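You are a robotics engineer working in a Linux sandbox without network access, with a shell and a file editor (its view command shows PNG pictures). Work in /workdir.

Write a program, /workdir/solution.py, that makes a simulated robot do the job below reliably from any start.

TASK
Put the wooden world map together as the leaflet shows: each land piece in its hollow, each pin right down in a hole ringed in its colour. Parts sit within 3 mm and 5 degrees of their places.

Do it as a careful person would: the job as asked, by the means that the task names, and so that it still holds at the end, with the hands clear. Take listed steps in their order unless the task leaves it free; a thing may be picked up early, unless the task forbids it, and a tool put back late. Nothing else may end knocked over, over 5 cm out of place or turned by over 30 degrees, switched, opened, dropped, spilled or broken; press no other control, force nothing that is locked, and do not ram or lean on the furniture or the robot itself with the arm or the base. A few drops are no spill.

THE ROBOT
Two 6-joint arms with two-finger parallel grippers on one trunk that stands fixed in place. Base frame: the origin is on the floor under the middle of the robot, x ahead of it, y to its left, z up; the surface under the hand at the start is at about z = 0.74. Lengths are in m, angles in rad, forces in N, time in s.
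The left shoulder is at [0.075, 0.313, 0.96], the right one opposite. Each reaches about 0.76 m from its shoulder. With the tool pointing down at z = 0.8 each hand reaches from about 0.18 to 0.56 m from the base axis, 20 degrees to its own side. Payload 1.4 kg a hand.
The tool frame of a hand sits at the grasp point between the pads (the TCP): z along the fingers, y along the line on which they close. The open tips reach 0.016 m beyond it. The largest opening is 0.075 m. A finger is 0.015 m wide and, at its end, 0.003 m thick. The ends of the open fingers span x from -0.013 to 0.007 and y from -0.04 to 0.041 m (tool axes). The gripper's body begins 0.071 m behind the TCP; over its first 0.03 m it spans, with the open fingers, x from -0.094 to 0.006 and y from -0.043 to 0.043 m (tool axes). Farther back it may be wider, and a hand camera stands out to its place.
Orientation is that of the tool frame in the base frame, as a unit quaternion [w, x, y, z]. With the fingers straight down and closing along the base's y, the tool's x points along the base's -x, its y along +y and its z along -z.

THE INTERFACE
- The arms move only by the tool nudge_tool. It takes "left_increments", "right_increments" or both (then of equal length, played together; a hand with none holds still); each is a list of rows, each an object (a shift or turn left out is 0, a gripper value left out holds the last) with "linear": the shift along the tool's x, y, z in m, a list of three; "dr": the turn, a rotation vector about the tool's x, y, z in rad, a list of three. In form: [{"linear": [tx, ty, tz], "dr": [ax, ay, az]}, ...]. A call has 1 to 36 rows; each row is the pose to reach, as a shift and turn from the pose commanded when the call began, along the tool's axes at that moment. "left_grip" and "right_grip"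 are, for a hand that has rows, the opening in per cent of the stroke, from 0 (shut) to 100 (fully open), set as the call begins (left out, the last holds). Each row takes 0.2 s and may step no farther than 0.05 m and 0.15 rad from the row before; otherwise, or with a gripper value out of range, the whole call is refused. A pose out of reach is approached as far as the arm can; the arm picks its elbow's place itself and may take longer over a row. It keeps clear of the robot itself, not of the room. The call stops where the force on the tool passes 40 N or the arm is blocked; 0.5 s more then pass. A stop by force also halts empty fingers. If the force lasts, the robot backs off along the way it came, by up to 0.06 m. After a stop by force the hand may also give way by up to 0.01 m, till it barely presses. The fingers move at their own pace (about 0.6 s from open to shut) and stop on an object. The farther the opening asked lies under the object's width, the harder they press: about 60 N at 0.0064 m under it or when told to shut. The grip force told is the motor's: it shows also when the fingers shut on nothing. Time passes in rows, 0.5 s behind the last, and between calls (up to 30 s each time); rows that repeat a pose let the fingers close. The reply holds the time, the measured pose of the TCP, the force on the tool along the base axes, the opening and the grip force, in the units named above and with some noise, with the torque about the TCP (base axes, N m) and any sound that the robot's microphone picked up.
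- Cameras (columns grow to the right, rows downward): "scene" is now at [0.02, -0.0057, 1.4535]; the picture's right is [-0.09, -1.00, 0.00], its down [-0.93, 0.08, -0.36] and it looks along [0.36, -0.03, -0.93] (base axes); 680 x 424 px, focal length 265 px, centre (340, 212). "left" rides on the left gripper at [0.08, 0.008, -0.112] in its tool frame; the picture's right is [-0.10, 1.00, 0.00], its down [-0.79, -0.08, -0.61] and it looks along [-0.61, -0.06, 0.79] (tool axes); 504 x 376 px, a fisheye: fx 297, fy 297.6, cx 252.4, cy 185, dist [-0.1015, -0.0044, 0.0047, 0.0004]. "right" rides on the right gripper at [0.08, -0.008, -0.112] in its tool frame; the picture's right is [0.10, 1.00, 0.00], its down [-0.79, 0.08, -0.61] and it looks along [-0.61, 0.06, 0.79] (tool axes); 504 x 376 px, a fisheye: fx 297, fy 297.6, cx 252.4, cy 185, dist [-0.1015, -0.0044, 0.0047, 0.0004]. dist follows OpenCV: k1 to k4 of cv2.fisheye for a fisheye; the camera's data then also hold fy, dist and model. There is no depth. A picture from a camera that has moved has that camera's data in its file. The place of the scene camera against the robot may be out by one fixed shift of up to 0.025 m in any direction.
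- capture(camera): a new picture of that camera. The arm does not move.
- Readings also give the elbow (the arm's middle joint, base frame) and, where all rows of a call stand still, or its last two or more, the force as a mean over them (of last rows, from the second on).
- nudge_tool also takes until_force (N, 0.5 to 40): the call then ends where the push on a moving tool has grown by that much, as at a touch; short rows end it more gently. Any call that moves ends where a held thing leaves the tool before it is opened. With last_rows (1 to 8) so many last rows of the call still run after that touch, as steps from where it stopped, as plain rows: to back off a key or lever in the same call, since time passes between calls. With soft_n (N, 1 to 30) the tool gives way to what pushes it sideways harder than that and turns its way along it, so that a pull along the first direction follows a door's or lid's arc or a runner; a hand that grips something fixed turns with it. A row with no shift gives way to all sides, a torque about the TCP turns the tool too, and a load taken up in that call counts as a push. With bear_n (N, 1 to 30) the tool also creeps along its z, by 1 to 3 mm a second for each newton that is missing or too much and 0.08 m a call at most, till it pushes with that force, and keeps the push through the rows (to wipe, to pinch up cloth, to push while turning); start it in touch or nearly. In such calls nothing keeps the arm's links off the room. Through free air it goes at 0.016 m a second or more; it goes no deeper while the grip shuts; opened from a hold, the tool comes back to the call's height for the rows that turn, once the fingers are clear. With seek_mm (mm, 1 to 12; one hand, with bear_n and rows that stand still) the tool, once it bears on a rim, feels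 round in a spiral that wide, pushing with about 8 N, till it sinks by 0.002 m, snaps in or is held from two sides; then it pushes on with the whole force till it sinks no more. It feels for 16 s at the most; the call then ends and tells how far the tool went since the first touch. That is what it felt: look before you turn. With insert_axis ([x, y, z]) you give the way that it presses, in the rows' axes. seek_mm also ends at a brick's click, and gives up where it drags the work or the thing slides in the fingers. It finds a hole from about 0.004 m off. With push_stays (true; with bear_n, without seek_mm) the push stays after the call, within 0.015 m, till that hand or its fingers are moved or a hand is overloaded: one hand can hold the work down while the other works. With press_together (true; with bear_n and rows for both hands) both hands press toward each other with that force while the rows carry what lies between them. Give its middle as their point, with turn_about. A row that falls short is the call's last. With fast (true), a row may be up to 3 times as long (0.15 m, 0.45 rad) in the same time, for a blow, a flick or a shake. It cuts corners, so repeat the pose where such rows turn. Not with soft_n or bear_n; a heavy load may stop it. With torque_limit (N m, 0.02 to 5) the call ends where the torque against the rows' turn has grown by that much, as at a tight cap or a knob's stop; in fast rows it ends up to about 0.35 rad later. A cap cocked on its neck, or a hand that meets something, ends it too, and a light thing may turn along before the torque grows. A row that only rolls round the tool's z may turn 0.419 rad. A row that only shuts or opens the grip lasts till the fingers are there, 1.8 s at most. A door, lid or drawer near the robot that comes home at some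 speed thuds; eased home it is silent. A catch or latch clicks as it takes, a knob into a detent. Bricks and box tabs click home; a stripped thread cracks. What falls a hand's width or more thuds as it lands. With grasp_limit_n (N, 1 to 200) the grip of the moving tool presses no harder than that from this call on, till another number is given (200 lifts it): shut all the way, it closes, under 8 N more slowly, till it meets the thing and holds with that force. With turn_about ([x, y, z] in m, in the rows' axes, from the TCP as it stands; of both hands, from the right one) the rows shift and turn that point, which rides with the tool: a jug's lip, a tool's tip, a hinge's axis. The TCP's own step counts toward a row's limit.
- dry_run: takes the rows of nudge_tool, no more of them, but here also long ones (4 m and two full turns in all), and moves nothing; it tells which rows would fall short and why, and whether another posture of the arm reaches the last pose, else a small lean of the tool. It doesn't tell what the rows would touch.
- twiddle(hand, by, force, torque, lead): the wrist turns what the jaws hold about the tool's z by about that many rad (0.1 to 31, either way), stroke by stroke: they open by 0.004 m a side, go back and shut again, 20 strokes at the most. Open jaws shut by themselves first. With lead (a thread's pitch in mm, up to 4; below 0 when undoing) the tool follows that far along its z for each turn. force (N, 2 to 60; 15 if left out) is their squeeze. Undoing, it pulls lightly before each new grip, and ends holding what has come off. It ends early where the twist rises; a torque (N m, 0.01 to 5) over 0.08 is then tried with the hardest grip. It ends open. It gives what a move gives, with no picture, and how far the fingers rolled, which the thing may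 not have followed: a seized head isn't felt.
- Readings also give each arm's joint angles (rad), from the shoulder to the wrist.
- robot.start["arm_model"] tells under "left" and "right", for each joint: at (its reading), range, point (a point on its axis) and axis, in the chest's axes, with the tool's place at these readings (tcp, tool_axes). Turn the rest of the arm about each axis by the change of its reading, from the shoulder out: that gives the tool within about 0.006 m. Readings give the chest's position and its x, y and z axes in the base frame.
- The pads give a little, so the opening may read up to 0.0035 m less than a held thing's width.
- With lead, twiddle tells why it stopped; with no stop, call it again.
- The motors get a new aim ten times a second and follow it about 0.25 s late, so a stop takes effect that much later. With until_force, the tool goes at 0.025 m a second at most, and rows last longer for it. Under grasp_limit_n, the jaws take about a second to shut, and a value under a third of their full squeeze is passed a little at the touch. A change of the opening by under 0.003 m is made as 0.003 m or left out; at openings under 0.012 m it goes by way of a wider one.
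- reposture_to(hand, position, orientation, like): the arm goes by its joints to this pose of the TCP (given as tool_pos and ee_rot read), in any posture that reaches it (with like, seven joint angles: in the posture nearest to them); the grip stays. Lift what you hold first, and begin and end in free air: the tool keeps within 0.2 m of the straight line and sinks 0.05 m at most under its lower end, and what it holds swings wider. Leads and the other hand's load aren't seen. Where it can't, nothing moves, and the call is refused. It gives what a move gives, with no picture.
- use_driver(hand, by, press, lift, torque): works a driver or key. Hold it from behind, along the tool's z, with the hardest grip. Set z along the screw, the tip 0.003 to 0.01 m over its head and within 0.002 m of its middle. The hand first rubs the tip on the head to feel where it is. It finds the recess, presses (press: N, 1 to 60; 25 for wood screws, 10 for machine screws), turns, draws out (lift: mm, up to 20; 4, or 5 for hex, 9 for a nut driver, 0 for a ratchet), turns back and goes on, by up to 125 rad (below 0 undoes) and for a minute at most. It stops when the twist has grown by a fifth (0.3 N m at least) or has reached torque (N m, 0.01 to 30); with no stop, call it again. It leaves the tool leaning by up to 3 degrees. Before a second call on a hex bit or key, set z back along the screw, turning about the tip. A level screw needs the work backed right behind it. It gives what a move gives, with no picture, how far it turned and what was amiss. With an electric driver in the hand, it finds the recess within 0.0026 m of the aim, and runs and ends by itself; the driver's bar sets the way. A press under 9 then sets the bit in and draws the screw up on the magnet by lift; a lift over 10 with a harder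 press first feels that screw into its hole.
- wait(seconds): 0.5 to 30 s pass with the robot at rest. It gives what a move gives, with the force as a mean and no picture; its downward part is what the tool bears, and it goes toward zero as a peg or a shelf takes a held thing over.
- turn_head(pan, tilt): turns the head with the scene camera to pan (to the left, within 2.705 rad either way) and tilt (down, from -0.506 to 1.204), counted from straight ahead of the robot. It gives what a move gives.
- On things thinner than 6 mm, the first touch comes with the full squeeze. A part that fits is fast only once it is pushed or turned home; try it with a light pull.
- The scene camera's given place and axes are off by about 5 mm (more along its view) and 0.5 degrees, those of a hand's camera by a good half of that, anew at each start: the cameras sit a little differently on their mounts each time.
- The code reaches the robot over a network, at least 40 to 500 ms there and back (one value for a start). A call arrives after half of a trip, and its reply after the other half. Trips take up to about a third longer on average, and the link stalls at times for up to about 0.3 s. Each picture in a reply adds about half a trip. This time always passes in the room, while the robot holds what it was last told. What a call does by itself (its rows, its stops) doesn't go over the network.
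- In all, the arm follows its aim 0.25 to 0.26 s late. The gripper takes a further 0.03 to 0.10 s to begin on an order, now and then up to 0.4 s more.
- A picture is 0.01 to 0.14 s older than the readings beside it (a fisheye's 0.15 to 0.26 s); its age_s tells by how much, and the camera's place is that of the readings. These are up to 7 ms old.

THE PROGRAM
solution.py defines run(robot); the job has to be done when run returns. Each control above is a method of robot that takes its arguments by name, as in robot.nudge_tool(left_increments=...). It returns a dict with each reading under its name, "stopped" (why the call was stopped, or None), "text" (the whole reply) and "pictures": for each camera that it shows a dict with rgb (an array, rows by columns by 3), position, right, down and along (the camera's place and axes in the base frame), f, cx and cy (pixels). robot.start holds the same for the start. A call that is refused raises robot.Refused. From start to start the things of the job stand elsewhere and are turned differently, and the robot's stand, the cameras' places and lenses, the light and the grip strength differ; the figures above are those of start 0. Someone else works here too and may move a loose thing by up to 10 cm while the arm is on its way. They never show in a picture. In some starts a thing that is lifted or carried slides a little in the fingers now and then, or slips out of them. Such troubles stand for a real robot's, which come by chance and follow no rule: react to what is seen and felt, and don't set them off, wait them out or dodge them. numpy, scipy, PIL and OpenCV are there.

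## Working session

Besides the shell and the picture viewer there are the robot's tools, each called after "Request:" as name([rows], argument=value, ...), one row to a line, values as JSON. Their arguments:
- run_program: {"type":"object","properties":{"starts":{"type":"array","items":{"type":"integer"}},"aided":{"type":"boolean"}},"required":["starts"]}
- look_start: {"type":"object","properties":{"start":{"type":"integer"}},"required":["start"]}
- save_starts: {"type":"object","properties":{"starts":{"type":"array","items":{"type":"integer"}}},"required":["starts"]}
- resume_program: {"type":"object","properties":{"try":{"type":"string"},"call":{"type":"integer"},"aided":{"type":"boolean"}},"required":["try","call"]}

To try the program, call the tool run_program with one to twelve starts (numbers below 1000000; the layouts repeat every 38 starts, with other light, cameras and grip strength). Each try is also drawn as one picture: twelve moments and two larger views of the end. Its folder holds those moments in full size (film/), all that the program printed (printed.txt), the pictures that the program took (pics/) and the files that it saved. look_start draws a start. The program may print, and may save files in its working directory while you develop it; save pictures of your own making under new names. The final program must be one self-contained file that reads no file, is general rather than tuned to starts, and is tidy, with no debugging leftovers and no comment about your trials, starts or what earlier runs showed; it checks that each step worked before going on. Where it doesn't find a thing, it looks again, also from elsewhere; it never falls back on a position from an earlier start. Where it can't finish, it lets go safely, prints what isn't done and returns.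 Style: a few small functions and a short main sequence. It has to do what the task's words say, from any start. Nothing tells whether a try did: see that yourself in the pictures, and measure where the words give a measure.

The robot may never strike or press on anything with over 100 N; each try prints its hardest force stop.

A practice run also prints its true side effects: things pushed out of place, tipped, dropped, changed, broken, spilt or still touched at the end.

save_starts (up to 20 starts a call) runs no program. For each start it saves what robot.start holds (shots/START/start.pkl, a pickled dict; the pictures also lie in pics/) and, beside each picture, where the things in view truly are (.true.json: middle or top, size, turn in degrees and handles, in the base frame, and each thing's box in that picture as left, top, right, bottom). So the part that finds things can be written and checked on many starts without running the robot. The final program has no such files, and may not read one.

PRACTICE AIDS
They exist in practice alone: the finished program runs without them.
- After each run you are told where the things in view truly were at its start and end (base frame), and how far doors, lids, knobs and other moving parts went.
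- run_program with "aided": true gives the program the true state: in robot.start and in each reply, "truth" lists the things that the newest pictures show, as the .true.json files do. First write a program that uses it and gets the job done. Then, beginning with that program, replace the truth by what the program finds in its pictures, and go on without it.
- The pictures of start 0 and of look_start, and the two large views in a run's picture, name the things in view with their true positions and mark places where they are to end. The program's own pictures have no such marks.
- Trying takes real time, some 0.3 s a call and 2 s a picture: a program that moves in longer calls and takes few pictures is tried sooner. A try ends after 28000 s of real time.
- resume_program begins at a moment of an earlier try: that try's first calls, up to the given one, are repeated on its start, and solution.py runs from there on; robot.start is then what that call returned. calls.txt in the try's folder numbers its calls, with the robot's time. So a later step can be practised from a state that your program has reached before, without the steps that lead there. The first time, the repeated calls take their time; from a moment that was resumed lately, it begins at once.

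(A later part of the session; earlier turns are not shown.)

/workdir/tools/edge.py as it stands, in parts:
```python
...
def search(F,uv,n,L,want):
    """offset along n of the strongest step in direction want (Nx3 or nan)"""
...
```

```bash
cd /workdir && cat src/e_plan.py
```

```text
# ---------------------------------------------------------------- planning

MAP_CELL, MAP_CORNER, MAP_SHAPE = 0.002, np.array([-0.4, -1.1]), (750, 1100)
HOVER = 0.055
LEANS = (0.0, 0.15, 0.3, 0.45, 0.6, 0.75, 0.87, -0.2, -0.4)
SIDE_LOOK = (0.45, 0.6, 0.75)


def hand_cloud(opening, spare=0.012):
    """Points on the hand in the tool frame and others a little beside its bulk, each with the gap to keep under it."""
    outline = np.array([[0.007, -0.08], [0.007, TIP], [-PAD_HALF, TIP - 0.001], [-0.094, -0.077]])
    plate = np.vstack([along(outline, 0.007, 0, False)[0], outline])
    thickness = np.interp(-plate[:, 1], [-TIP, 0.011, 0.035, 0.06], [0.003, 0.0075, 0.0175, 0.021])
    parts = [np.column_stack([plate[:, 0], side * (opening / 2 + out * thickness), plate[:, 1]])
             for side in (1, -1) for out in (0, 1)]
    parts.append(np.mgrid[-0.102:0.011:0.028, -0.045:0.046:0.03, -0.1:-0.07:0.028].reshape(3, -1).T)
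    parts.append(np.mgrid[0.068:0.1:0.015, -0.022:0.023:0.022, -0.13:-0.097:0.016].reshape(3, -1).T)
    parts += [at_height(0.04 * circle(8)[0] - [0.044, 0], z) for z in (-0.13, -0.18, -0.24)]
    points = np.vstack(parts)
    flanks = points[(points[:, 2] < -0.035) & (abs(points[:, 1]) > opening / 2 + 0.005)]
    points = np.vstack([points, flanks + spare * np.sign(flanks) * [0, 1, 0]])
    return points, 0.035 * np.maximum(norm(points[:, ::2] - [0, TIP]) - 0.01, 0)


def height_map(things):
    heights = np.full(MAP_SHAPE, TABLE, np.float32)
    for thing in things:
        points = apply(thing.pose, thing.cloud)
        np.maximum.at(heights, map_cells(points), points[:, 2])
    return cv2.dilate(heights, np.ones((3, 3)))


def map_cells(points):
    cells = np.clip(((points[..., :2] - MAP_CORNER) / MAP_CELL + 0.5).astype(int), 0, np.array(MAP_SHAPE) - 1)
    return cells[..., 0], cells[..., 1]


def gaps_under(heights, tools, cloud):
    """How far each point of a cloud is above what is under it. The robot's base plate overhangs the table."""
    points = apply(tools, cloud[0])
    x, y, z = points[..., 0], abs(points[..., 1]), points[..., 2]
    at_plate = (x < BASE_PLATE[2, 0]) & (y < BASE_PLATE[2, 1]) & (z > PLATE_UNDERSIDE)
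    at_foot = (x - ARM_FOOT[0]) ** 2 + (y - ARM_FOOT[1]) ** 2 < 0.08 ** 2
    robot = np.where(at_foot, ARM_FOOT[2] + 0.06, at_plate * (PLATE_TOP + 0.04))
    return z - cloud[1] - np.maximum(heights[map_cells(points)], robot)


def clearance(heights, tools, cloud):
    return gaps_under(heights, tools, cloud).min(-1)


def slant(tools):
    return np.arccos(np.clip(-tools[..., 2, 2], -1, 1))


def posture_cost(arm, tools, spare=0.04):
    """Small for easy postures, infinite for those that leave a joint less than the given angle to spare."""
    joints = arm.joints_for(tools)
    room = np.minimum(joints - JOINT_LOW, JOINT_HIGH - joints)
    cost = slant(tools) + abs(joints) @ [0, 0, 0, 0, 0.2, 0.1] + 2 * np.maximum(0.25 - room, 0).sum(-1)
    return np.where(room.min(-1) > spare, cost, np.inf)


def hold_from_above(point, lean, bite):
    """The tool's pose with its pads centred on a point of a part's top and reaching down past it by the bite."""
    attitude = pointing_down(0, lean)
    pad = filled(np.array([[PAD_HALF, TIP], [-PAD_HALF, TIP], [-0.025, -0.004], [PAD_HALF, -0.004]]), 0.001)
    pad = apply(attitude, np.insert(pad, 1, 0, axis=1))
    top = pad[:, 2].min() + bite
    return shift(*(point - [*pad[pad[:, 2] < top, :2].mean(0), top])) @ attitude


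def pinches(outline):
    """For each direction, where the outline has two facing sides to take it by: place, direction, width and cost."""
    border, middle = along(outline, 0.0005, 0)[0], filled(outline).mean(0)
    for direction in np.radians(np.arange(0, 360, 6)):
        axes = turn('z', direction)[:2, :2]
        x, y = ((border - middle) @ axes).T
        found = []
        for offset in np.arange(-0.016, 0.0161, 0.002):
            strips = [y[abs(x - offset - s) < 0.003] for s in (-0.0055, 0, 0.0055)]
            if all(len(strip) for strip in strips):
                high, low = np.array([[strip.max(), strip.min()] for strip in strips]).T
                slopes = np.array([high[2] - high[0], low[2] - low[0]]) / 0.011
                cost = abs(slopes).max() + 0.5 * abs(slopes[0] - slopes[1]) + 15 * abs(offset)
                cost += 50 * (np.ptp(high) + np.ptp(low))
                found.append((cost, high.max() - low.min(), offset, (high.max() + low.min()) / 2))
        cost, width, *place = min([entry for entry in found if entry[1] < 0.062], default=(np.inf, 0))
        if cost < 1.4:
            yield middle + axes @ place, direction, width, cost


def ways_to_hold_pin():
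    """From above, from the side at various angles to its axis, and end to end while it lies."""
    top, lying = np.array([0, 0, HEAD_LENGTH]), shift(z=(HEAD_LENGTH - SHAFT_LENGTH) / 2) @ turn('y', np.pi / 2)
    yield from ((hold_from_above(top, lean, 0.011), 2 * HEAD_RADIUS, 0.0) for lean in LEANS if lean < 0.7)
    for angle in np.radians(np.outer((1, -1), (40, 45, 50, 60, 75, 90, 105, 120, 130))).ravel():
        bite = (0.0046 - PAD_HALF * abs(np.cos(angle))) / abs(np.sin(angle))
        yield shift(z=0.0085) @ pointing_down(0, angle) @ shift(z=bite - TIP), 2 * HEAD_RADIUS, 0.2
    for way, aside, lean in itertools.product((1, -1), (0.003, 0, -0.003, -0.005, -0.007, -0.009), LEANS):
        hold = turn('z', way * np.pi / 2) @ hold_from_above(np.array([aside, 0, HEAD_RADIUS]), lean, 0.0106)
        yield lying @ hold, HEAD_LENGTH + SHAFT_LENGTH, 2 + 100 * abs(aside)


def ways_to_hold_piece(piece):
    """By its knob if it has one, else by two of its sides."""
    if piece.knob is None:
        top, bite, pinched = piece.thick, 0.007, pinches(piece.outline)
    else:
        top, bite = piece.thick + KNOB_HEIGHT, 0.013
        pinched = [(piece.knob, direction, 2 * KNOB_RADIUS, 0.0) for direction in np.radians(np.arange(0, 360, 10))]
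    holds = [hold_from_above(np.array([0, 0, top]), lean, bite) for lean in LEANS]
    for (place, direction, width, cost), hold in itertools.product(pinched, holds):
        yield shift(*place) @ turn('z', direction) @ hold, width, cost


def ways_to_press():
    """With a corner of the shut fingertips on a pin's head; best leaning back, which aims the push away from the base."""
    top = np.array([0, 0, HEAD_LENGTH])
    return [(hold_from_above(top, lean, 0.0006), 0.0, 0.15 * (lean > 0)) for lean in LEANS if lean]


def columns(holds):
    """The tool's poses in the part's frame, the widths between the pads, and what speaks against each."""
    return [np.array(column) for column in zip(*holds)]


def alike_poses(part, pose):
    """The poses that are as good as the given one: a pin may be turned about its axis."""
    if not isinstance(part, Pin):
        return pose[None]
    if pose[2, 2] > 0.7:
        return pose @ turn('z', np.radians(np.arange(0, 360, 10)))
    return pose @ turn('z', np.arctan2(pose[2, 1], pose[2, 0]) + np.array([0, np.pi]))


def open_width(width):
    return np.minimum(width + 0.013, STROKE)


def grasp_costs(arm, heights, part, pose, holds, leeway=0.0):
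    """For each hold, the cheapest tool pose at a place that is in reach and clear, and its cost."""
    tools = alike_poses(part, pose) @ holds[0][:, None]
    costs = np.maximum(*(posture_cost(arm, shift(z=z) @ tools, 0.04 - 14 * leeway) for z in (0, HOVER)))
    openings = np.ceil(open_width(holds[1]) / 0.002) * 0.002
    for opening, (spare, penalty) in itertools.product(np.unique(openings), ((0, np.inf), (0.012, 0.6))):
        chosen = np.isfinite(costs) & (openings == opening)[:, None]
        costs[chosen] += np.where(clearance(heights, tools[chosen], hand_cloud(opening, spare)) > -leeway, 0, penalty)
    best = np.arange(len(costs)), costs.argmin(1)
    return tools[best], costs[best]


def first_leg(arms, heights, part, holds, goal, stops=list, leeway=0.0):
    """Plans the part's way to its goal, if need be by way of stops where it is put down and taken anew.

    Gives the arm, the tool's pose for the grasp, the width held and the place to go to. The hold chosen counts as a
    little worse from then on, so that a second try differs from the first.
    """
    widths, own = (np.tile(column, len(arms)) for column in holds[1:])

    def costs_at(pose):
        return map(np.concatenate, zip(*(grasp_costs(arm, heights, part, pose, holds, leeway) for arm in arms)))

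    (tools, start), (last_tools, end) = costs_at(part.pose), costs_at(goal.pose)
    places, costs, onward = [goal], (end + 15 * np.maximum(slant(last_tools) - 0.65, 0))[None], np.zeros(1)
    if (start + own + costs).min() > 1.8 and np.isfinite(start).any():
        places += stops()
        costs = np.array([costs[0], *(list(costs_at(place.pose))[1] for place in places[1:])])
        onward = np.append(0, np.full(len(costs) - 1, np.inf))
        for _ in range(4):
            onward[1:] = 1.2 + (costs[1:] + own + (costs + onward[:, None]).min(0)).min(1)
    total = start + own + costs + onward[:, None]
    if np.isfinite(total).any():
        stop, k = np.unravel_index(total.argmin(), total.shape)
        holds[2][k % len(holds[2])] += 0.5
        note('plan', part.name, arms[k * len(arms) // len(own)].name, 'to', places[stop].name, places[stop].pose[:2, 3], 'cost %.2f' % total.min(), 'hold', k % len(holds[0]), 'lean %.2f' % slant(tools[k]), 'leeway', leeway)
        return arms[k * len(arms) // len(own)], tools[k], widths[k], places[stop]
    if leeway:
        raise Setback('no way to take the %s to its place' % part.name)
    return first_leg(arms, heights, part, holds, goal, stops, 0.002)


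def way_out(arm, heights, height, cloud):
    """How far a load has to be drawn aside before it can rise by that height: out from under the base plate."""
    for reach in np.arange(0, 0.12, 0.01):
        asides = reach * circle(16)[0]
        ways = shift(*np.moveaxis(np.linspace(0, 1.2, 13)[:, None, None] * asides, -1, 0), LOW_LIFT) @ arm.tool
        ways = np.concatenate([ways, shift(z=height - LOW_LIFT) @ ways[8:]])
        gaps = np.where(np.isfinite(posture_cost(arm, ways, 0)), clearance(heights, ways, cloud), -1).min(0)
        if gaps.max() > 0:
            return asides[gaps.argmax()]
    return np.zeros(2)


def free_path(arm, heights, goal, cloud, margin):
    """Joint poses that lead to the goal, raised and drawn in only as far as obstacles ask for it."""
    ends = np.array([arm.tool_at(arm.aim), goal])
    avoidable = gaps_under(heights, ends, cloud).min(0) > -0.02
    cloud = [column[avoidable] for column in cloud]
    inward = arm.base[:2, 3] - ends[:, :2, 3]
    inward /= norm(inward)[:, None]
    wanted = min(margin, *clearance(heights, ends, cloud)) - 0.002
    best = -np.inf, None
    for rise, draw in sorted(itertools.product((0, 0.015, 0.03, 0.06, 0.1, 0.16), (0, 0.05, 0.1, 0.16, -0.06)),
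                             key=lambda way: way[0] + 1.5 * abs(way[1])):
        lift = np.maximum(ends[:, 2, 3].min() + rise - ends[:, 2, 3], 0)
        corners = np.clip(arm.joints_for(shift(*(draw * inward).T, lift) @ ends), JOINT_LOW, JOINT_HIGH)
        corners = [arm.aim, *corners, arm.joints_for(goal)]
        path = np.vstack([arm.between(a, b, 0.008) for a, b in zip(corners, corners[1:])])
        gap = clearance(heights, arm.tool_at(path), cloud).min()
        if gap > best[0]:
            best = gap, corners[1:]
        if gap > wanted:
            break
    return best[1] if best[0] > min(wanted, 0) else None


def viewpoints(arm, heights, targets, distances, swings, leans, margin):
    """Tool poses from which the hand's camera sees a target just ahead of the fingers, the easiest first."""
    poses = []
    for target, distance, swing, lean in itertools.product(targets, distances, swings, leans):
        attitude = pointing_down(np.arctan2(*(target[1::-1] - arm.base[1::-1, 3])) + swing, lean)
        poses.append(shift(*target) @ attitude @ shift(*(distance * np.array([0.37, 0, -0.93]) - arm.mount[:3, 3])))
    poses = np.array(poses)
    costs = posture_cost(arm, poses)
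    costs[clearance(heights, poses, hand_cloud(STROKE)) < margin] = np.inf
    return poses[np.argsort(costs)[:np.isfinite(costs).sum()]]
```

```bash
cd /workdir && cat src/f_work.py
```

```text
# ---------------------------------------------------------------- the workplace

class Workplace:
    """The two arms, and what is known of the things on the table."""

    def __init__(self, robot):
        self.robot = robot
        self.arms = [Arm(robot, 'left', 1), Arm(robot, 'right', -1)]
        self.board, self.holder, self.leaflet = Board(), Slab('pin holder', **HOLDER), Leaflet()
        self.pieces = self.board.pieces
        self.holes = [hole for piece in self.pieces for hole in piece.holes]
        self.pins = [Pin(hole.colour) for hole in self.holes]
        self.unparked, self.head_error, self.head_doubt, self.not_table = list(self.arms), np.eye(4), 0.0, None
        self.chance = np.random.default_rng(0)
        for part in self.pieces + self.pins:
            part.holds = columns(ways_to_hold_pin() if part in self.pins else ways_to_hold_piece(part))

    def things(self, but=False):
        """Everything whose pose is known, but for a thing and what is in it."""
        things = [self.board, self.leaflet, self.holder, *self.pieces, *self.pins]
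        return [thing for thing in things if thing.pose is not None and not thing.is_in(but)]

    def time_is_up(self):
        return max(arm.time for arm in self.arms) > TIME_ALLOWED

    def part_in(self, place):
        return next((part for part in self.pieces + self.pins if part.within is place), None)

    def found_loose(self, thing, pose):
        """Notes where a thing lies. The holder looks the same either way round, so it is taken to have turned least."""
        turned_round = thing is self.holder and thing.pose is not None and pose[:2, 0] @ thing.pose[:2, 0] < 0
        thing.put(pose @ turn('z', np.pi * turned_round))

    def free_spots(self, part, toward, room):
        """Spots of bare table with some room round a part, first those on its way toward a point."""
        taken = np.vstack([self.not_table, *(apply(thing.pose, thing.cloud[::7])[:, :2] for thing in self.things(but=part))])
        spots = np.mgrid[0.22:0.62:0.02, -0.6:0.61:0.02].reshape(2, -1).T
        spots = spots[KDTree(taken).query(spots)[0] > norm(part.cloud).max() + room]
        return spots[np.argsort(norm(spots - part.pose[:2, 3]) + 1.5 * norm(spots - toward[:2]))]

    def stops(self, part, toward):
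        """Places where a part can wait on its way: spots of bare table and, for a pin, free holes of the holder."""
        chosen = []
        for spot in self.free_spots(part, toward, 0.025):
            if len(chosen) < 20 and all(norm(spot - other) > 0.055 for other in chosen):
                chosen.append(spot)
        places = [Place('spot on the table', shift(*spot, TABLE + part.thick) @ turn('z', direction) @ part.under_top)
                  for spot in chosen for direction in np.radians(np.arange(0, 360, 45))]
        holes = self.holder.holes if isinstance(part, Pin) and self.holder.pose is not None else []
        return places + [hole for hole in holes if self.part_in(hole) is None]

    # ------------------------------------------------------------ moving about

    def bulk(self, arm, opening):
        """Points on a hand and on what it holds, each with the gap that it should keep."""
        points, gaps = hand_cloud(opening)
        load = [apply(inv(arm.tool) @ part.pose, part.cloud[::5]) for part in self.things() if part.is_in(arm)]
        points = np.vstack([points, *load])
        return points, np.pad(gaps, (0, len(points) - len(gaps)))

    def lift(self, arm, height):
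        arm.rise(height, way_out(arm, height_map(self.things(but=arm)), height, self.bulk(arm, arm.opening)))

    def travel(self, arm, goal, opening=None, margin=0.012):
        """Takes an arm to a pose clear of everything, with the other arm out of the way."""
        self.park(but=arm)
        self.unparked = [arm]
        cloud = self.bulk(arm, max(arm.opening, opening or 0))
        corners = free_path(arm, height_map(self.things(but=arm)), goal, cloud, margin)
        if corners is None:
            raise Setback('no free way for the %s arm' % arm.name)
        arm.follow(corners, 0.025 if self.part_in(arm) else 0.035, opening)

    def park(self, but=None):
        for arm in [arm for arm in self.unparked if arm is not but]:
            others, self.unparked = [other for other in self.unparked if other is not arm], []
            try:
                self.travel(arm, arm.tool_at(np.array([1.7 * arm.side, -0.15, 1.9, 1.3, 0, 0])), margin=0.04)
            except Setback:
                self.unparked = others + [arm]
                raise
            self.unparked = others

    def views_of(self, point, count, best_leans=LEANS):
        """Up to so many pictures of a point from a hand's camera, each from another side."""
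        arms = [arm for arm in self.arms if self.part_in(arm)] or self.arms
        arms = sorted(arms, key=lambda arm: norm(arm.base[:2, 3] - point[:2]))
        for leans, arm, swing in itertools.product((best_leans, LEANS), arms, (0, 1.2, -1.2, 0.6, -0.6)):
            poses = viewpoints(arm, height_map(self.things(but=arm)), [point], (0.22, 0.26, 0.3), [swing], leans, 0.035)
            if len(poses) and not self.time_is_up():
                self.travel(arm, poses[0], None if self.part_in(arm) else STROKE, margin=0.03)
                yield arm.look()
                count -= 1
                if not count:
                    return

    # ------------------------------------------------------------ getting the bearings

    def survey(self, pan=0.0):
        """Finds the board, the leaflet and the loose wooden parts roughly, in a picture from the head."""
        self.park()
        self.robot.turn_head(pan=pan, tilt=1.1)
        view = View(self.robot.capture(camera='scene')['pictures']['scene'])
        view.pose, view.grey = self.head_error @ view.pose, view.table_grey()
        seen = find_board(view, self.board, (0.4, 0), 0.3, np.radians(np.arange(0, 360, 4)), 0.01)
        if seen is None:
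            raise Setback('the board is not to be seen')
        if self.board.pose is None or norm(apply(seen, self.board.cloud) - apply(self.board.pose, self.board.cloud)).max() > self.head_doubt:
            self.board.put(levelled(seen))
        correction = self.board.pose @ inv(seen)
        view.pose, self.head_error, self.head_doubt = correction @ view.pose, correction @ self.head_error, 0.015
        self.leaflet.put(find_leaflet(view, self.leaflet, self.board))
        plate = Thing('base plate', np.eye(4))
        plate.cloud = at_height(filled(BASE_PLATE, 0.003), PLATE_TOP)
        loose = [slab for slab in [*self.pieces, self.holder] if slab.within is None]
        for slab, pose in share_out(view, loose, [plate, self.board, self.leaflet]).items():
            self.found_loose(slab, pose)
        places, colours, _ = view.flatten((0.4, 0), (0.35, 0.8), TABLE, 0.01)
        grey = (norm(view.tints(colours)) < 0.1) & (abs(np.log(colours / view.grey + 0.01).mean(-1) + 0.2) < 0.5)
        covered = view.sample(cv2.dilate(view.hidden_by(self.things()), np.ones((5, 5))), view.project(places)) > 0
        self.not_table = places[~grey & ~covered][:, :2]
        note('survey', [(t.name[:5], t.pose[:2, 3].round(3).tolist()) for t in self.things()])
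        return view

    def calibrate(self):
        """Looks at the board from many postures, to learn its place and how far each arm is off its readings."""
        sightings = []
        for arm in self.arms:
            targets = apply(self.board.pose, np.array([[east, 0, BOARD_TOP] for east in (-0.13, 0, 0.13)]))
            poses = viewpoints(arm, height_map(self.things()), targets, (0.3, 0.23), (0, -0.7, 0.7, -1.4, 1.4),
                               (0.1, -0.15, 0.5), 0.045)
            joints, pictures, greys, visited = arm.joints_for(poses), [], [], [0]
            while len(visited) < 8:
                visited.append(norm((joints[:, None] - joints[visited]) * [1.5, 1.5, 1.5, 1.5, 1.5, 0.6]).min(1).argmax())
            for k in visited[:1] + sorted(visited[1:], key=lambda k: joints[k, 5]):
                self.travel(arm, poses[k], STROKE, margin=0.04)
                view = arm.look()
                pictures.append(view.rgb)
                greys.append(view.table_grey(self.things()))
                seen = find_board(view, self.board, self.board.pose[:2, 3], 0.07,
                                  heading(self.board.pose) + np.radians(np.arange(-9, 10, 3)), 0.08)
                if seen is not None:
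                    sightings.append((arm, arm.joints, inv(view.pose) @ seen))
                    self.explain(sightings)
            arm.find_mount(np.mean(pictures, 0))
            arm.grey = np.exp(np.log(greys).mean(0))
        self.head_doubt = 0.05
        enough = all(sum(sighting[0] is arm for sighting in sightings) >= 5 for arm in self.arms)
        if not enough or self.explain(sightings) > 3:
            raise Setback("the pictures of the board don't agree")

    def explain(self, sightings):
        """Fits the board's place and the arms' slack to the sightings; gives how much is left unexplained."""
        spread = np.tile([0.05] * 6 + [0.015] * 4, 2)
        start = np.concatenate([self.board.pose[:2, 3], [heading(self.board.pose)], *(arm.slack for arm in self.arms)])
        groups = [(arm, *map(np.array, zip(*(sighting[1:] for sighting in sightings if sighting[0] is arm))))
                  for arm in self.arms if any(sighting[0] is arm for sighting in sightings)]

        def misses(values):
            self.board.put(shift(*values[:2], TABLE) @ turn('z', values[2]))
            self.arms[0].slack, self.arms[1].slack = np.split(values[3:], 2)
            ahead = shift(0, -0.05, 0.2)
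            off = [to_twist(inv(ahead) @ seen @ inv(self.board.pose) @ arm.tool_at(joints) @ arm.mount @ ahead)
                   for arm, joints, seen in groups]
            return np.append(np.vstack(off) / ([0.001] * 3 + [0.005] * 3), values[3:] / spread)

        left = misses(least_squares(misses, start, loss='soft_l1', x_scale=0.01).x)
        if len(sightings) > 14: note('explain', np.sqrt(np.mean(left[:-len(spread)] ** 2)))
        return np.sqrt(np.mean(left[:-len(spread)] ** 2))

    # ------------------------------------------------------------ finding things with a hand's camera

    def refresh(self, view, thing, spread=None, least_share=0.55):
        """Corrects the pose of a thing, and first of what it is in, by a picture; tells whether it was there."""
        if not isinstance(thing, Thing):
            return True
        if not self.refresh(view, thing.within, least_share=0.25 if thing in self.pieces else least_share):
            return False
        if isinstance(thing, Place):
            return True
        pose, usual, spans = expectation(thing)
        if isinstance(thing, Pin):
            pose = find_pin(view, thing, pose, spread or usual, spans)
            seen = pose is not None
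            if not seen: note('  refresh', thing.name, 'UNSEEN')
        else:
            hide = [part for part in self.things() if part is not thing and (part in self.pins or part.within in self.arms)]
            pose, share = fit_near(view, thing, pose, spread or usual, spans, hide)
            seen = share > least_share
        if seen:
            thing.put(pose, thing.within)
        return seen

    def check(self, view, part):
        """Measures how a part sits in the place that it was put in; tells whether it is in there."""
        if (self.check_pin if isinstance(part, Pin) else self.check_piece)(view, part, part.within):
            return True
        part.offset = np.eye(4)
        return False

    def check_piece(self, view, piece, hollow):
        piece.offset = np.eye(4)
        if not self.refresh(view, piece, [0.002, 0.002, 0.003, 0.03, 0.03, 0.03, 0.2]):
            return False
        off = apparent(misfit(piece, hollow.pose), (piece.pose - view.pose)[:3, 3])
        note('CHECK', piece.name, misfit(piece, hollow.pose).mean(0) * 1000, 'app %.1f top %.1f' % (norm(off.mean(0)) * 1000, off[:, 2].max() * 1000), truth(piece))
        piece.offset[2, 3] = 0
        self.refresh(view, piece)
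        piece.put(settled(piece), hollow)
        return norm(off.mean(0)) < 0.0021 and off[:, 2].max() < 0.0026

    def check_pin(self, view, pin, hole):
        """A pin that is askew counts as standing proud by as much as its head is aside."""
        for height in (0, 0.006):
            pin.offset = shift(z=height)
            if self.refresh(view, pin, [0.0003, 0.0003, 0.004, 0.005, 0.005, 0.005, 0.5]):
                x, y, z = pin.offset[:3, 3]
                pin.offset = shift(z=norm([x, y, max(z + TOP_ROUNDING, 0)]))
                note('CHECK', pin.name, np.array([x, y, z]) * 1000, 'proud %.1f' % (pin.offset[2, 3] * 1000), truth(pin))
                return True
        return False

    def recognise(self, view, thing, point):
        """Searches a picture round a point for a thing, wherever and however it may lie there."""
        if thing is self.board:
            seen = find_board(view, thing, point[:2], 0.13, heading(thing.pose) + np.radians(np.arange(-45, 46, 3)), 0.02)
            if seen is not None:
                thing.put(seen)
            return seen is not None
        if isinstance(thing, Pin) and self.holder.pose is not None and norm(self.holder.pose[:2, 3] - point[:2]) < 0.08:
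            if self.recognise(view, self.holder, point) and thing.within in self.holder.holes:
                return True
        others = [other for other in self.things(but=thing) if other is not self.leaflet]
        hide = [other for other in [*self.pins, *self.holes] if other.pose is not None and other is not thing]
        grounds = height_map(others), height_map(other for other in others if other.is_in(self.board))
        pose = find_loose(view, thing, point, grounds, hide if isinstance(thing, Pin) else ())
        if pose is None:
            return False
        self.found_loose(thing, pose)
        if norm(self.leaflet.cloud[:, :2] - (inv(self.leaflet.pose) @ pose)[:2, 3]).min() < 0.1:
            self.refresh(view, self.leaflet, least_share=0.75)
        if thing is self.holder:
            self.count_pins(view, thing)
        return True

    def count_pins(self, view, slab):
        """Notes which pin stands in which hole of the holder or of a piece."""
        for hole in slab.holes:
            known = self.part_in(hole)
            if view.sample(view.blind, view.project(apply(hole.pose, self.pins[0].cloud))[None]).mean() > 0.3:
                continue
            if known is not None and slab is self.holder and not view.shows_colour(known, hole.pose):
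                known.put(None)
            for pin in self.pins:
                missing = pin.pose is None and hole.colour in (pin.colour, None)
                if missing and self.part_in(hole) is None and view.shows_colour(pin, hole.pose):
                    pin.put(hole.pose, hole)
        note('pins', [self.part_in(hole) and self.part_in(hole).colour for hole in slab.holes])

    def places_to_look(self, thing):
        """Where a thing was last, then where the head sees it, then all over the table; and how many looks each gets."""
        last = None if thing.pose is None else thing.pose[:3, 3]
        if last is not None:
            yield last, 3
        if isinstance(thing, Pin):
            thing.put(None)
        for pan in (0, 0.5, -0.5):
            view = self.survey(pan)
            if isinstance(thing, Pin):
                found = view.matches(thing, (0.45, 0), (0.3, 0.7), TABLE, 8, self.things(but=thing))
                points = [pose[:3, 3] for score, pose in found if score > 0.1 and in_reach(pose)][:2]
                yield from ((point, 3) for point in points)
                if self.holder.pose is not None:
                    yield self.holder.pose[:3, 3], 2
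            elif thing.pose is not None:
                yield thing.pose[:3, 3], 2
        sweep = at_height(np.mgrid[0.24:0.65:0.19, -0.63:0.64:0.18].reshape(2, -1).T, TABLE)
        for point in sweep if last is None else sorted(sweep, key=lambda point: norm(point - last)):
            yield point, 1

    def confirm(self, part):
        """Looks whether a part is still in its place, which may itself have been moved; if not, it counts as loose."""
        if any(self.check(view, part) for view in self.views_of(part.pose[:3, 3], 2, SIDE_LOOK)):
            return True
        self.locate(self.board if part.is_in(self.board) else part.within.within)
        if part.pose is not None and any(self.check(view, part) for view in self.views_of(part.pose[:3, 3], 3, SIDE_LOOK)):
            return True
        part.put(part.pose)
        return False

    def locate(self, thing):
        """Finds a thing with a hand's camera; tells whether it did."""
        if isinstance(thing.within, Place) and self.confirm(thing):
            return True
        for point, looks in self.places_to_look(thing):
            if any(self.recognise(view, thing, point) for view in self.views_of(point, looks)):
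                return True
        return False
```

```bash
cd /workdir && cat src/g_job.py; cat tools/build.py; cat tools/ed.py
```

```text
# ---------------------------------------------------------------- handling the parts

def sight(work, arm, part, tool):
    """Looks at a part again; gives the tool's pose for the grasp, moved along. A pin gets lined up by the fingers."""
    before = part.pose
    if not work.refresh(arm.look(), part) or norm(misfit(part, before)[:, :2]).max() > 0.025:
        raise Setback('the %s is no longer where it was' % part.name)
    moved = part.pose @ inv(before) @ tool
    return shift(*(moved - tool)[:3, 3]) @ tool if isinstance(part, Pin) else moved


def descend(arm, tool, within):
    arm.reach(tool, within)
    note('at', to_twist(inv(tool) @ arm.tool) * 1000, force(arm))
    if norm(arm.tool[:3, 3] - tool[:3, 3]) > within + 0.003:
        raise Setback("the fingers of the %s hand don't get down" % arm.name)


def shut_on(arm, part, width):
    arm.grip(0)
    note('width %.1f %.1f' % (width * 1000, arm.opening * 1000))
    if not (2 * HEAD_RADIUS if isinstance(part, Pin) else width) - 0.005 < arm.opening < width + 0.003:
        arm.grip(open_width(width))
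        raise Setback('the fingers missed the %s' % part.name)


def grasp(work, arm, part, tool, width):
    """Shuts the fingers on a piece or a standing pin, guided by the hand's camera."""
    tool = sight(work, arm, part, tool)
    descend(arm, shift(z=0.022) @ tool, 0.0045)
    descend(arm, sight(work, arm, part, tool), 0.0013)
    shut_on(arm, part, width)
    work.refresh(arm.look(), part.within if isinstance(part, Pin) else part)
    if isinstance(part, Pin):
        part.put(arm.tool @ lined_up(inv(arm.tool) @ part.pose))


def grasp_lying(work, arm, pin, tool, width):
    """Shuts the fingers on a lying pin. They first feel for the ground, whose height tells how far off the pin lies."""
    hold = inv(pin.pose) @ tool
    tool = sight(work, arm, pin, tool)
    arm.touch_down(tool)
    felt = shift(z=(arm.tool - tool)[2, 3] + 0.0014)
    note('felt %.1f' % (felt[2, 3] * 1000))
    pin.put(felt @ pin.pose)
    arm.rise(HOVER)
    tool = sight(work, arm, pin, felt @ tool)
    descend(arm, shift(z=0.018) @ tool, 0.0045)
    descend(arm, tool, 0.0013)
    shut_on(arm, pin, width)
    pin.put(shift(*(tool - arm.tool)[:3, 3]) @ arm.tool @ inv(hold))


def lined_up(pin_in_hand):
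    """A pin's pose in the tool frame once the pads have squared it and centred it between them."""
    axis, middle = pin_in_hand[:3, 2], (pin_in_hand @ shift(z=HEAD_LENGTH / 2))[:3, 3]
    return from_twist([*middle * [1, 0, 1], *np.cross(axis, axis * [1, 0, 1])]) @ shift(*-middle) @ pin_in_hand


def pose_for(work, arm, part, place):
    """The part's pose in a place, relative to that, which suits the way it is held."""
    holds, heights = (inv(part.offset)[None], np.array([arm.opening])), height_map(work.things(but=arm))
    for leeway in (0, 0.002, 0.004):
        tools, costs = grasp_costs(arm, heights, part, place.pose, holds, leeway)
        if np.isfinite(costs[0]):
            return inv(place.pose) @ tools[0] @ part.offset
    raise Setback("the %s can't be put into the %s as it is held" % (part.name, place.name))


def compare(work, arm, part, place):
    """Measures the held part and its place in one picture; tells whether the place is still there."""
    view = arm.look()
    seen = work.refresh(view, part) or isinstance(part, Pin) or work.refresh(view, part, [0.006] * 3 + [0.2] * 3)
    if arm.opening < 0.005 or not seen:
        raise Setback('the %s has slipped in the fingers' % part.name)
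    return work.refresh(view, place)


def hover(work, arm, part, place):
    """Brings the held part over its place; gives the pose that it is to have in there."""
    for _ in range(3):
        seat = pose_for(work, arm, part, place)
        work.travel(arm, shift(z=place.depth + 0.02) @ place.pose @ seat @ inv(part.offset))
        if compare(work, arm, part, place):
            return seat
        if not (work.confirm if place in work.holes else work.locate)(place.within):
            break
    raise Setback('the %s is not to be seen' % place.name)


def lower(arm, part, target, heights, force=0.0):
    """Takes the held part to each height above a target in turn, then bears straight down on it with a light force."""
    aims = arm.joints_for(shift(z=heights) @ target @ inv(part.offset))
    arm.go([*aims, aims[-1] + arm.lead(part.pose[:3, 3], [0, 0, -force])], 0.004)


def measure(work, arm, part, place, seat):
    """How far the held part is from its seat, along the base's axes."""
    if not compare(work, arm, part, place):
        raise Setback('the %s is not to be seen' % place.name)
    note('INSERT', part.name, misfit(part, place.pose @ seat).mean(0) * 1000, to_twist(inv(place.pose @ seat) @ part.pose)[3:] * 1000, force(arm), truth(part))
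    return misfit(part, place.pose @ seat).mean(0)


def spiral(attempt, size):
    """How far beside its place to aim a part: not at all at first, then ever farther and to all sides."""
    return size * np.sqrt(max(attempt - 1, 0)) * circle(13)[0][5 * attempt % 13]


def fit_piece(work, arm, piece, hollow, seat):
    """Lowers the held piece into its hollow. After a landing on the rim it is lifted and aimed anew."""
    target = hollow.pose @ seat
    lower(arm, piece, target, [hollow.depth + 0.003])
    off = measure(work, arm, piece, hollow, seat)
    for attempt in range(14):
        yaw = heading(inv(hollow.pose @ seat) @ piece.pose)
        target = shift(*0.8 * (spiral(attempt, 0.00056) - off[:2])) @ target @ turn('z', -0.8 * yaw)
        lower(arm, piece, target, (hollow.depth + 0.008, hollow.depth - 0.001, -0.008))
        off = measure(work, arm, piece, hollow, seat)
        ray = (piece.pose - arm.tool @ arm.mount)[:3, 3]
        if norm(apparent(off[None], ray))[0] < 0.002 and off[2] < hollow.depth - 0.0012:
            return
    raise Setback("%s doesn't go into its hollow" % piece.name)


def push_in(work, arm, pin, hole, height, force):
    """Pushes the held pin down from a height; tells whether it may be let go, as it has sunk or its hole has moved."""
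    arm.push(pin.pose[:3, 3], height, [[0, 0, -force]] * 5)
    if not compare(work, arm, pin, hole):
        return True
    off = misfit(pin, hole.pose)[0]
    note('INSERT', pin.name, off * 1000, 'pushed', truth(pin))
    return off[2] < max(height - 0.002, 0.7 * hole.depth) and norm(off[:2]) < 0.008


def stick_pin(work, arm, pin, hole, seat):
    """Sets the held pin's point into a hole and pushes it in. After a landing on the rim it is lifted and aimed anew."""
    target, lean, force = hole.pose @ seat, arm.tool[:2, 2], PIN_PUSH if hole.colour else 2.0
    lower(arm, pin, target, [hole.depth + 0.003])
    off = measure(work, arm, pin, hole, seat)
    rim = hole.depth + np.clip(hole.depth + 0.003 - off[2], -0.007, 0.003)
    for attempt in range(14):
        target = shift(*0.8 * (spiral(attempt, 0.0015) - 0.004 * lean * (lean @ lean) - off[:2])) @ target
        lower(arm, pin, target, (hole.depth + 0.01, rim - 0.001, rim - 0.005), force / 6)
        off = measure(work, arm, pin, hole, seat)
        entered = off[2] < hole.depth + min(0.0004 * attempt - 0.0024, 0) and norm(off[:2]) < 0.006
        if entered and push_in(work, arm, pin, hole, off[2], force):
            return
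        arm.rise(max(hole.depth - off[2], 0) + 0.01)
        if norm(off[:2]) > 0.008:
            lower(arm, pin, target, (hole.depth + 0.01, hole.depth + 0.003))
            off = measure(work, arm, pin, hole, seat)
    raise Setback("the %s doesn't go into the %s" % (pin.name, hole.name))


def let_go(arm, part, place=None):
    part.put(part.pose, place)
    arm.play([arm.joints] * 2)
    arm.grip(open_width(arm.opening))
    arm.rise(HOVER)


def carry(work, part, goal):
    """Takes a part one leg toward its goal. A pin that the fingers have pushed in may stand askew, so it is pressed."""
    heights = height_map(thing for thing in work.things() if thing is not part)
    arm, tool, width, place = first_leg(work.arms, heights, part, part.holds, goal, lambda: work.stops(part, goal.pose[:3, 3]))
    work.travel(arm, shift(z=HOVER) @ tool, open_width(width))
    (grasp_lying if isinstance(part, Pin) and part.within is None else grasp)(work, arm, part, tool, width)
    part.put(part.pose, arm)
    work.lift(arm, 0.04)
    seat = hover(work, arm, part, place)
    if place.depth:
        (stick_pin if isinstance(part, Pin) else fit_piece)(work, arm, part, place, seat)
    else:
        arm.touch_down(place.pose @ seat @ inv(part.offset))
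    let_go(arm, part, place if place.depth else None)
    if place in work.holes:
        press_home(work, part)


def press_home(work, pin):
    """Presses on a pin's head with the shut fingertips, rocking them a little so that it settles upright."""
    pin.put(settled(pin), pin.within)
    heights = height_map(work.things(but=pin))
    arm, tool, *_ = first_leg(work.arms, heights, pin, columns(ways_to_press()), pin.within)
    work.travel(arm, shift(z=0.03) @ tool, 0.0)
    before = pin.pose
    if work.refresh(arm.look(), pin.within):
        arm.reach(shift(*(pin.pose - before)[:3, 3] + [0, 0, 0.004]) @ tool, 0.0013)
        rocking = 7 * np.array([[0, 0], *circle(5)[0], [1, 0], [0, 0]])
        arm.push(pin.pose[:3, 3] + [0, 0, HEAD_LENGTH], 0.007 + pin.offset[2, 3], at_height(rocking, -PIN_PUSH))
        arm.rise(0.03)


def advance(work, part, goal):
    """Does the next thing that brings a part nearer to its goal, and looks whether it worked."""
    if part.within is goal:
        press_home(work, part)
    else:
        carry(work, part, goal)
    if part.within is not None and not work.confirm(part):
        raise Setback("the %s doesn't sit right" % part.name)


def put_aside(work, arm, part):
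    """Sets a part down, as it is held, on a free spot of the table in easy reach."""
    spots = work.free_spots(part, np.array([0.4, 0.4 * arm.side]), 0.04)
    down = shift(*spots.T, TABLE - apply(part.pose, part.cloud)[:, 2].min())[:, None]
    tools = (down @ turn('z', [0, 0.8, -0.8, 1.6, -1.6]) @ shift(*-part.pose[:2, 3]) @ arm.tool).reshape(-1, 4, 4)
    tools = tools[np.isfinite(posture_cost(arm, tools))]
    tools = tools[clearance(height_map(work.things(but=arm)), tools, hand_cloud(open_width(arm.opening))) > -0.006]
    if not len(tools):
        raise Setback('there is no room to put the %s down' % part.name)
    work.travel(arm, shift(z=0.04) @ tools[0])
    arm.touch_down(tools[0])
    let_go(arm, part)


def free_hands(work):
    """After a setback: lifts the hands clear, and puts down what they still hold."""
    for arm in list(work.unparked):
        part = work.part_in(arm)
        if part is None:
            arm.grip(arm.opening + 0.006)
        work.lift(arm, max(TABLE + 0.1 - arm.tool[2, 3], 0))
        if part is not None and arm.opening > 0.005:
            put_aside(work, arm, part)
        elif part is not None:
            part.put(levelled(part.pose, TABLE + part.thick) @ part.under_top)


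def bring(work, part, goal):
    """Takes a part to its goal. After a setback it is looked for and taken up anew, maybe with another hold."""
    troubled = False
    for _ in range(8):
        try:
            if troubled or any(work.part_in(arm) for arm in work.arms):
                free_hands(work)
            if troubled and goal in work.holes and goal.is_in(work.board):
                work.confirm(goal.within)
            if work.time_is_up() or not goal.is_in(work.board):
                return
            if (troubled or part.within is None) and not work.locate(part):
                return
            if not sits_in(part, goal):
                advance(work, part, goal)
            if sits_in(part, goal):
                return
            troubled = False
        except Setback as setback:
            note('SETBACK', setback)
            part.holds[2] += work.chance.uniform(0, 0.7, len(part.holds[2]))
            troubled = True
    if isinstance(part, Pin) and part.within is None:
        part.put(None)


# ---------------------------------------------------------------- the job

def get_bearings(work):
    for pan in (0, 0.3, -0.3):
        try:
            work.survey(pan)
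            work.calibrate()
            work.survey()
            work.locate(work.holder)
            for pin in work.pins:
                if pin.pose is None:
                    work.locate(pin)
            return True
        except Setback as setback:
            print('Looking again:', setback)
    return False


def place_pieces(work):
    for piece in work.pieces:
        if piece.within is not piece.hollow:
            bring(work, piece, piece.hollow)
    return all(piece.within is piece.hollow for piece in work.pieces)


def place_pins(work):
    """Fills the holes farthest from the holder first, while no pins stand in the way of the leaning hand."""
    holes = [hole for hole in work.holes if hole.is_in(work.board)]
    source = work.board if work.holder.pose is None else work.holder
    done = []
    for hole in sorted(holes, key=lambda hole: -norm(hole.pose[:2, 3] - source.pose[:2, 3])):
        pins = [pin for pin in work.pins if pin.colour == hole.colour and pin.within not in done]
        pin = min(pins, key=lambda pin: (pin.within is not hole, pin.within in work.holes, pin.pose is None))
        if work.part_in(hole) in (None, pin) and not sits_in(pin, hole):
            bring(work, pin, hole)
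        if not hole.is_in(work.board):
            return
        done.append(hole)


def inspect(work):
    """Looks at every piece and its pins once more; what doesn't sit right counts as loose again."""
    for piece in work.pieces:
        if piece.within is piece.hollow:
            parts = [piece] + [pin for pin in work.pins if pin.is_in(piece)]
            for view in work.views_of(piece.pose[:3, 3], 1, SIDE_LOOK):
                parts = [part for part in parts if not work.check(view, part)]
                work.count_pins(view, piece)
            for part in parts:
                if part.is_in(work.board):
                    work.confirm(part)


def undone(work):
    loose = [piece.name for piece in work.pieces if piece.within is not piece.hollow]
    return loose + ['the %s pin of %s' % (hole.colour, hole.within.name) for hole in work.holes
                    if not any(sits_in(pin, hole) for pin in work.pins)]


def run(robot):
    work = Workplace(robot)
    for attempt in range(4 if get_bearings(work) else 0):
        with contextlib.suppress(Setback):
            if place_pieces(work) or attempt:
                place_pins(work)
            free_hands(work)
            inspect(work)
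            if not undone(work):
                break
    with contextlib.suppress(Setback):
        work.park()
    print('Not done: ' + ', '.join(undone(work)) if undone(work) else 'The map is complete.')
import sys,glob,re,argparse,pickle,base64
p=argparse.ArgumentParser(); p.add_argument('exp',nargs='*'); p.add_argument('--final',action='store_true'); p.add_argument('--resume',nargs=2)
p.add_argument('--calls',type=int,default=750); p.add_argument('--setbacks',type=int,default=8); A=p.parse_args()
s=''.join(open(f).read() for f in sorted(glob.glob('/workdir/src/[a-z]_*.py')))
if A.final:
    s=''.join(l for l in s.splitlines(True) if not re.search(r'(^\s*|: )note\(',l))
else:
    s+='\nMAX_CALLS, MAX_SETBACKS, RESUME = %d, %d, None\n'%(A.calls,A.setbacks)
    if A.resume:
        st=pickle.load(open(glob.glob(f'/workdir/runs/{A.resume[0]}*')[0]+'/states.pkl','rb'))[int(A.resume[1])]
        s+='import pickle, base64\nRESUME = pickle.loads(base64.b64decode(%r))\n'%base64.b64encode(pickle.dumps(st))
    s+=open('/workdir/tools/shim.py').read()
    for a in A.exp: s+='\n'+open(a).read()
compile(s,'solution.py','exec')
open('/workdir/solution.py','w').write(s.rstrip('\n')+'\n'); print(len(s.splitlines()),'lines')
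def _p(f): return '/workdir/'+f if '/' in f else '/workdir/src/%s.py'%f
def sub(f,a,b,c=1):
    f=_p(f); s=open(f).read(); assert a in s,(f,a); open(f,'w').write(s.replace(a,b,c))
def between(f,a,b,new):
    f=_p(f); s=open(f).read(); i=s.index(a); j=s.index(b,i+1) if b else len(s); open(f,'w').write(s[:i]+new+s[j:])
```

```bash
cd /workdir && cat tools/shim.py; cat tools/rep.py; ls runs | tail -30; cat tools/pr.sh
```

```text
# ================================================================ development shim
import pickle as _pickle, traceback as _traceback, time as _time
np.set_printoptions(precision=2, suppress=True, linewidth=220)
_run, _bring, _get_bearings = run, bring, get_bearings
class _Stop(BaseException): pass
class _Recorder:
    def __init__(s, robot):
        s.r = robot; s.start = robot.start; s.Refused = robot.Refused; s.log = []; s.truth = {}; s.last = robot.start
        s.npic = len(robot.start.get('pictures', {})); s.states = {}; s.setbacks = 0
        if RESUME: s.start = dict(robot.start, pictures={c: dict(p, rgb=np.zeros((376, 504, 3), np.uint8)) for c, p in RESUME['cameras'].items()})
    def __getattr__(s, name):
        def call(**k):
            if len(s.log) >= MAX_CALLS or s.setbacks >= MAX_SETBACKS: raise _Stop()
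            try: out = getattr(s.r, name)(**k)
            except s.Refused as e:
                s.log.append((name, dict(k), str(e))); print('REFUSED', name, e); raise
            rec = dict(out); rec['text'] = rec.get('text', '')[:3000 * (name != 'capture')]; rec['pictures'] = {c: {a: b for a, b in p.items() if a != 'rgb'} for c, p in out.get('pictures', {}).items()}
            s.log.append((name, _pickle.loads(_pickle.dumps(k)), rec)); s.npic += len(rec['pictures'])
            if 'left_tool_pos' in out: s.last = out
            if out.get('truth'): s.truth = out['truth']
            if out.get('stopped'): print('   [%d] STOPPED' % len(s.log), out['stopped'])
            for line in out.get('text', '').splitlines():
                if 'sound' in line or 'heard' in line: print('   [%d] SOUND' % len(s.log), line)
            if name == 'capture' and WORK: s.states[len(s.log)] = snapshot(WORK[0])
            return out
        return call
REC, WORK = None, []
def _everything(w): return [w.board, w.holder, w.leaflet, *w.pieces, *w.pins], [*(p.hollow for p in w.pieces), *w.holes, *w.holder.holes, *w.arms, None]
def snapshot(w):
    things, places = _everything(w)
    return dict(things=[(t.offset, places.index(t.within)) for t in things], arms=[{k: v for k, v in vars(a).items() if k != 'robot'} for a in w.arms],
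                work=dict(head_error=w.head_error, head_doubt=w.head_doubt, not_table=w.not_table), unparked=[w.arms.index(a) for a in w.unparked],
                cameras={c: {a: b for a, b in p.items() if a != 'rgb'} for c, p in REC.start['pictures'].items()})
def restore(w, state):
    things, places = _everything(w)
    for t, (offset, k) in zip(things, state['things']): t.offset, t.within = offset, places[k]
    for a, d in zip(w.arms, state['arms']): vars(a).update(d)
    vars(w).update(state['work']); w.unparked = [w.arms[k] for k in state['unparked']]
def get_bearings(work):
    WORK[:] = [work]
    if not RESUME: return _get_bearings(work)
    restore(work, RESUME); return True
def bring(work, part, goal):
    REC.states[len(REC.log)] = snapshot(work); note('BRING', part.name, goal.name, 'cpu %.0f' % _time.process_time())
    return _bring(work, part, goal)
def note(*a):
    REC.setbacks += a[0] == 'SETBACK'
    print('   [%d p%d t%.0f]' % (len(REC.log), REC.npic - 1, REC.last['time_s']), *a)
def force(arm): return np.array(REC.last[arm.name + '_ft_force'])
def truth(part):
    T = REC.truth if isinstance(REC.truth, list) else [t for v in REC.truth.values() for t in v]
    key = part.name.lower().replace(' pin', ' map pin')
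    T = [t for t in T if t['name'].startswith(key)]
    if not T or part.pose is None: return ''
    t = min(T, key=lambda t: norm(np.array(t['centre']) - part.pose[:3, 3]))
    return 'T%s %s t%s' % (t['centre'][:2], t['foot_top_z'], t['tilt'])
def run(robot):
    global REC
    REC = _Recorder(robot); t0 = _time.time()
    try: _run(REC)
    except _Stop: print('BUDGET USED UP')
    except Exception: print(_traceback.format_exc())
    if 'REPLAY' not in globals():
        _pickle.dump((REC.start, REC.log), open('log.pkl', 'wb')); _pickle.dump(REC.states, open('states.pkl', 'wb'))
    print(' ' * 2600 + '\nreal %.0f s, cpu %.0f s, setbacks %d' % (_time.time() - t0, _time.process_time(), REC.setbacks), 'undone', WORK and undone(WORK[0]))
import pickle,sys,re,glob; sys.path.insert(0,'/workdir/tools')
from lib import *
for d in sorted(sum([glob.glob('/workdir/runs/'+a+'*') for a in sys.argv[1:]],[])):
    L=open(d+'/printed.txt').read().splitlines(); print('==',d.split('/')[-1],L[-1][:60])
    for l in L:
        if re.search('SETBACK|RESYNC|SHORT|SOUND|REFUSED|Looking|Error|STOPPED',l): print(l[:150])
    ins=[]; 
    for l in L:
        if ' plan ' in l: ins.append(0)
        if 'INSERT' in l: ins[-1]+=1
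    print('   inserts',''.join('%x'%min(i,15) for i in ins), 'surveys',sum(' survey ' in l for l in L))
    s,log=pickle.load(open(d+'/log.pkl','rb')); B=Board(); last={}; holes={}; pins={}
    for n,k,r in log:
        for t in (r.get('truth') or []) if n=='capture' else []:
            if 'map pin' in t['name']: pins[id(t)]=t
            else: last[t['name']]=t
    if not last: continue
    B.put(tpose(last['map board'])); out=[]
    for p in B.pieces:
        t=last[NAMES[p.name]]; e=tw(p.hollow.pose,tpose(t)); out.append('%.1f/%.0f/%.0f'%(norm(e[:2]),e[2],np.degrees(abs(e[5])/1000))); p.put(p.hollow.pose)
    print('   pieces',*out); out=[]
    for h in [h for p in B.pieces for h in p.holes]:
        t=[t for t in pins.values() if norm(t['centre'][:2]-h.pose[:2,3])<0.004 and t['name'].startswith(h.colour)]
        out.append('%.0f/t%d'%(t[-1]['centre'][2]*1000-771,t[-1]['tilt']) if t else '-')
    print('   pins',*out)
025_start252
025_start255
025_start263
026_start263
027_start228
027_start245
027_start246
027_start253
027_start293
027_start301
028_start246
029_start318
029_start321
029_start322
029_start323
029_start331
029_start340
030_start318
031_start345
031_start350
031_start362
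031_start363
031_start365
031_start369
031_start373
031_start374
031_start375
031_start377
031_start378
031_start379
#!/bin/bash
# pr.sh RUN from to [all]
awk -v a=$2 -v b=$3 '{c=substr($1,2)+0} c>=a&&c<=b' /workdir/runs/$1*/printed.txt | if [ -z "$4" ]; then grep -v "refresh.*\] $\|candidate"; else cat; fi | sed 's/  */ /g' | cut -c1-170
```

```bash
cd /workdir && cp -r src src_v8 && cat > tools/t_entry.py <<'E'
import re,glob,sys,numpy as np
rows=[]
for d in sorted(sum([glob.glob('/workdir/runs/'+a+'*') for a in sys.argv[1:]],[])):
    place=None
    for l in open(d+'/printed.txt'):
        if ' plan ' in l: place='holder' if 'holder' in l else 'piece'
        m=re.search(r'INSERT (\w+) pin \[(.*?)\](.*)T\[(.*?)\] \[(.*?),',l)
        if m and place=='piece':
            off=np.array(m[2].split(),float); z=float(m[5])*1000-756
            rows.append((off[2],z,np.hypot(*off[:2]),'pushed' in l,d[-3:],l[3:9]))
R=np.array([r[:4] for r in rows],float)
for name,sel in (('rim',(R[:,1]>11)&(R[:,1]<13)&(R[:,3]==0)),('entered',(R[:,1]<=11)&(R[:,3]==0)),('pushed',R[:,3]==1)):
    e=R[sel,0]-R[sel,1]; print(name,sel.sum(),'meas-true pct',np.percentile(e,[0,5,25,50,75,95,100]).round(1),'true',np.percentile(R[sel,1],[0,5,25,50,75,95,100]).round(1),'meas',np.percentile(R[sel,0],[0,5,25,50,75,95,100]).round(1))
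for a,b in zip(rows,rows[1:]):
    if b[3] and (b[0]>6 or b[1]>6): print(a[4],a[5],'before meas %.1f true %.0f xy %.1f'%a[:3],'after meas %.1f true %.0f xy %.1f'%b[:3])
E
python tools/t_entry.py 031 030 029 027
```

```text
rim 67 meas-true pct [-5.9 -1.2 -0.6 -0.3  0.2  0.9  2.8] true [12. 12. 12. 12. 12. 12. 12.] meas [ 6.1 10.8 11.4 11.7 12.2 12.9 14.8]
entered 270 meas-true pct [-5.  -2.3 -0.9 -0.3  0.1  0.6  3.3] true [ 0.  0.  0.  7.  8. 11. 11.] meas [-3.  -1.6 -0.3  7.2  8.4 11.2 11.8]
pushed 82 meas-true pct [-6.4 -2.4 -1.2 -0.7 -0.4  0.   1.8] true [0. 0. 0. 0. 0. 1. 9.] meas [-3.4 -2.1 -1.1 -0.7 -0.4  0.9  8.6]
369 [809 p before meas 8.7 true 9 xy 0.5 after meas 8.6 true 9 xy 0.2
```

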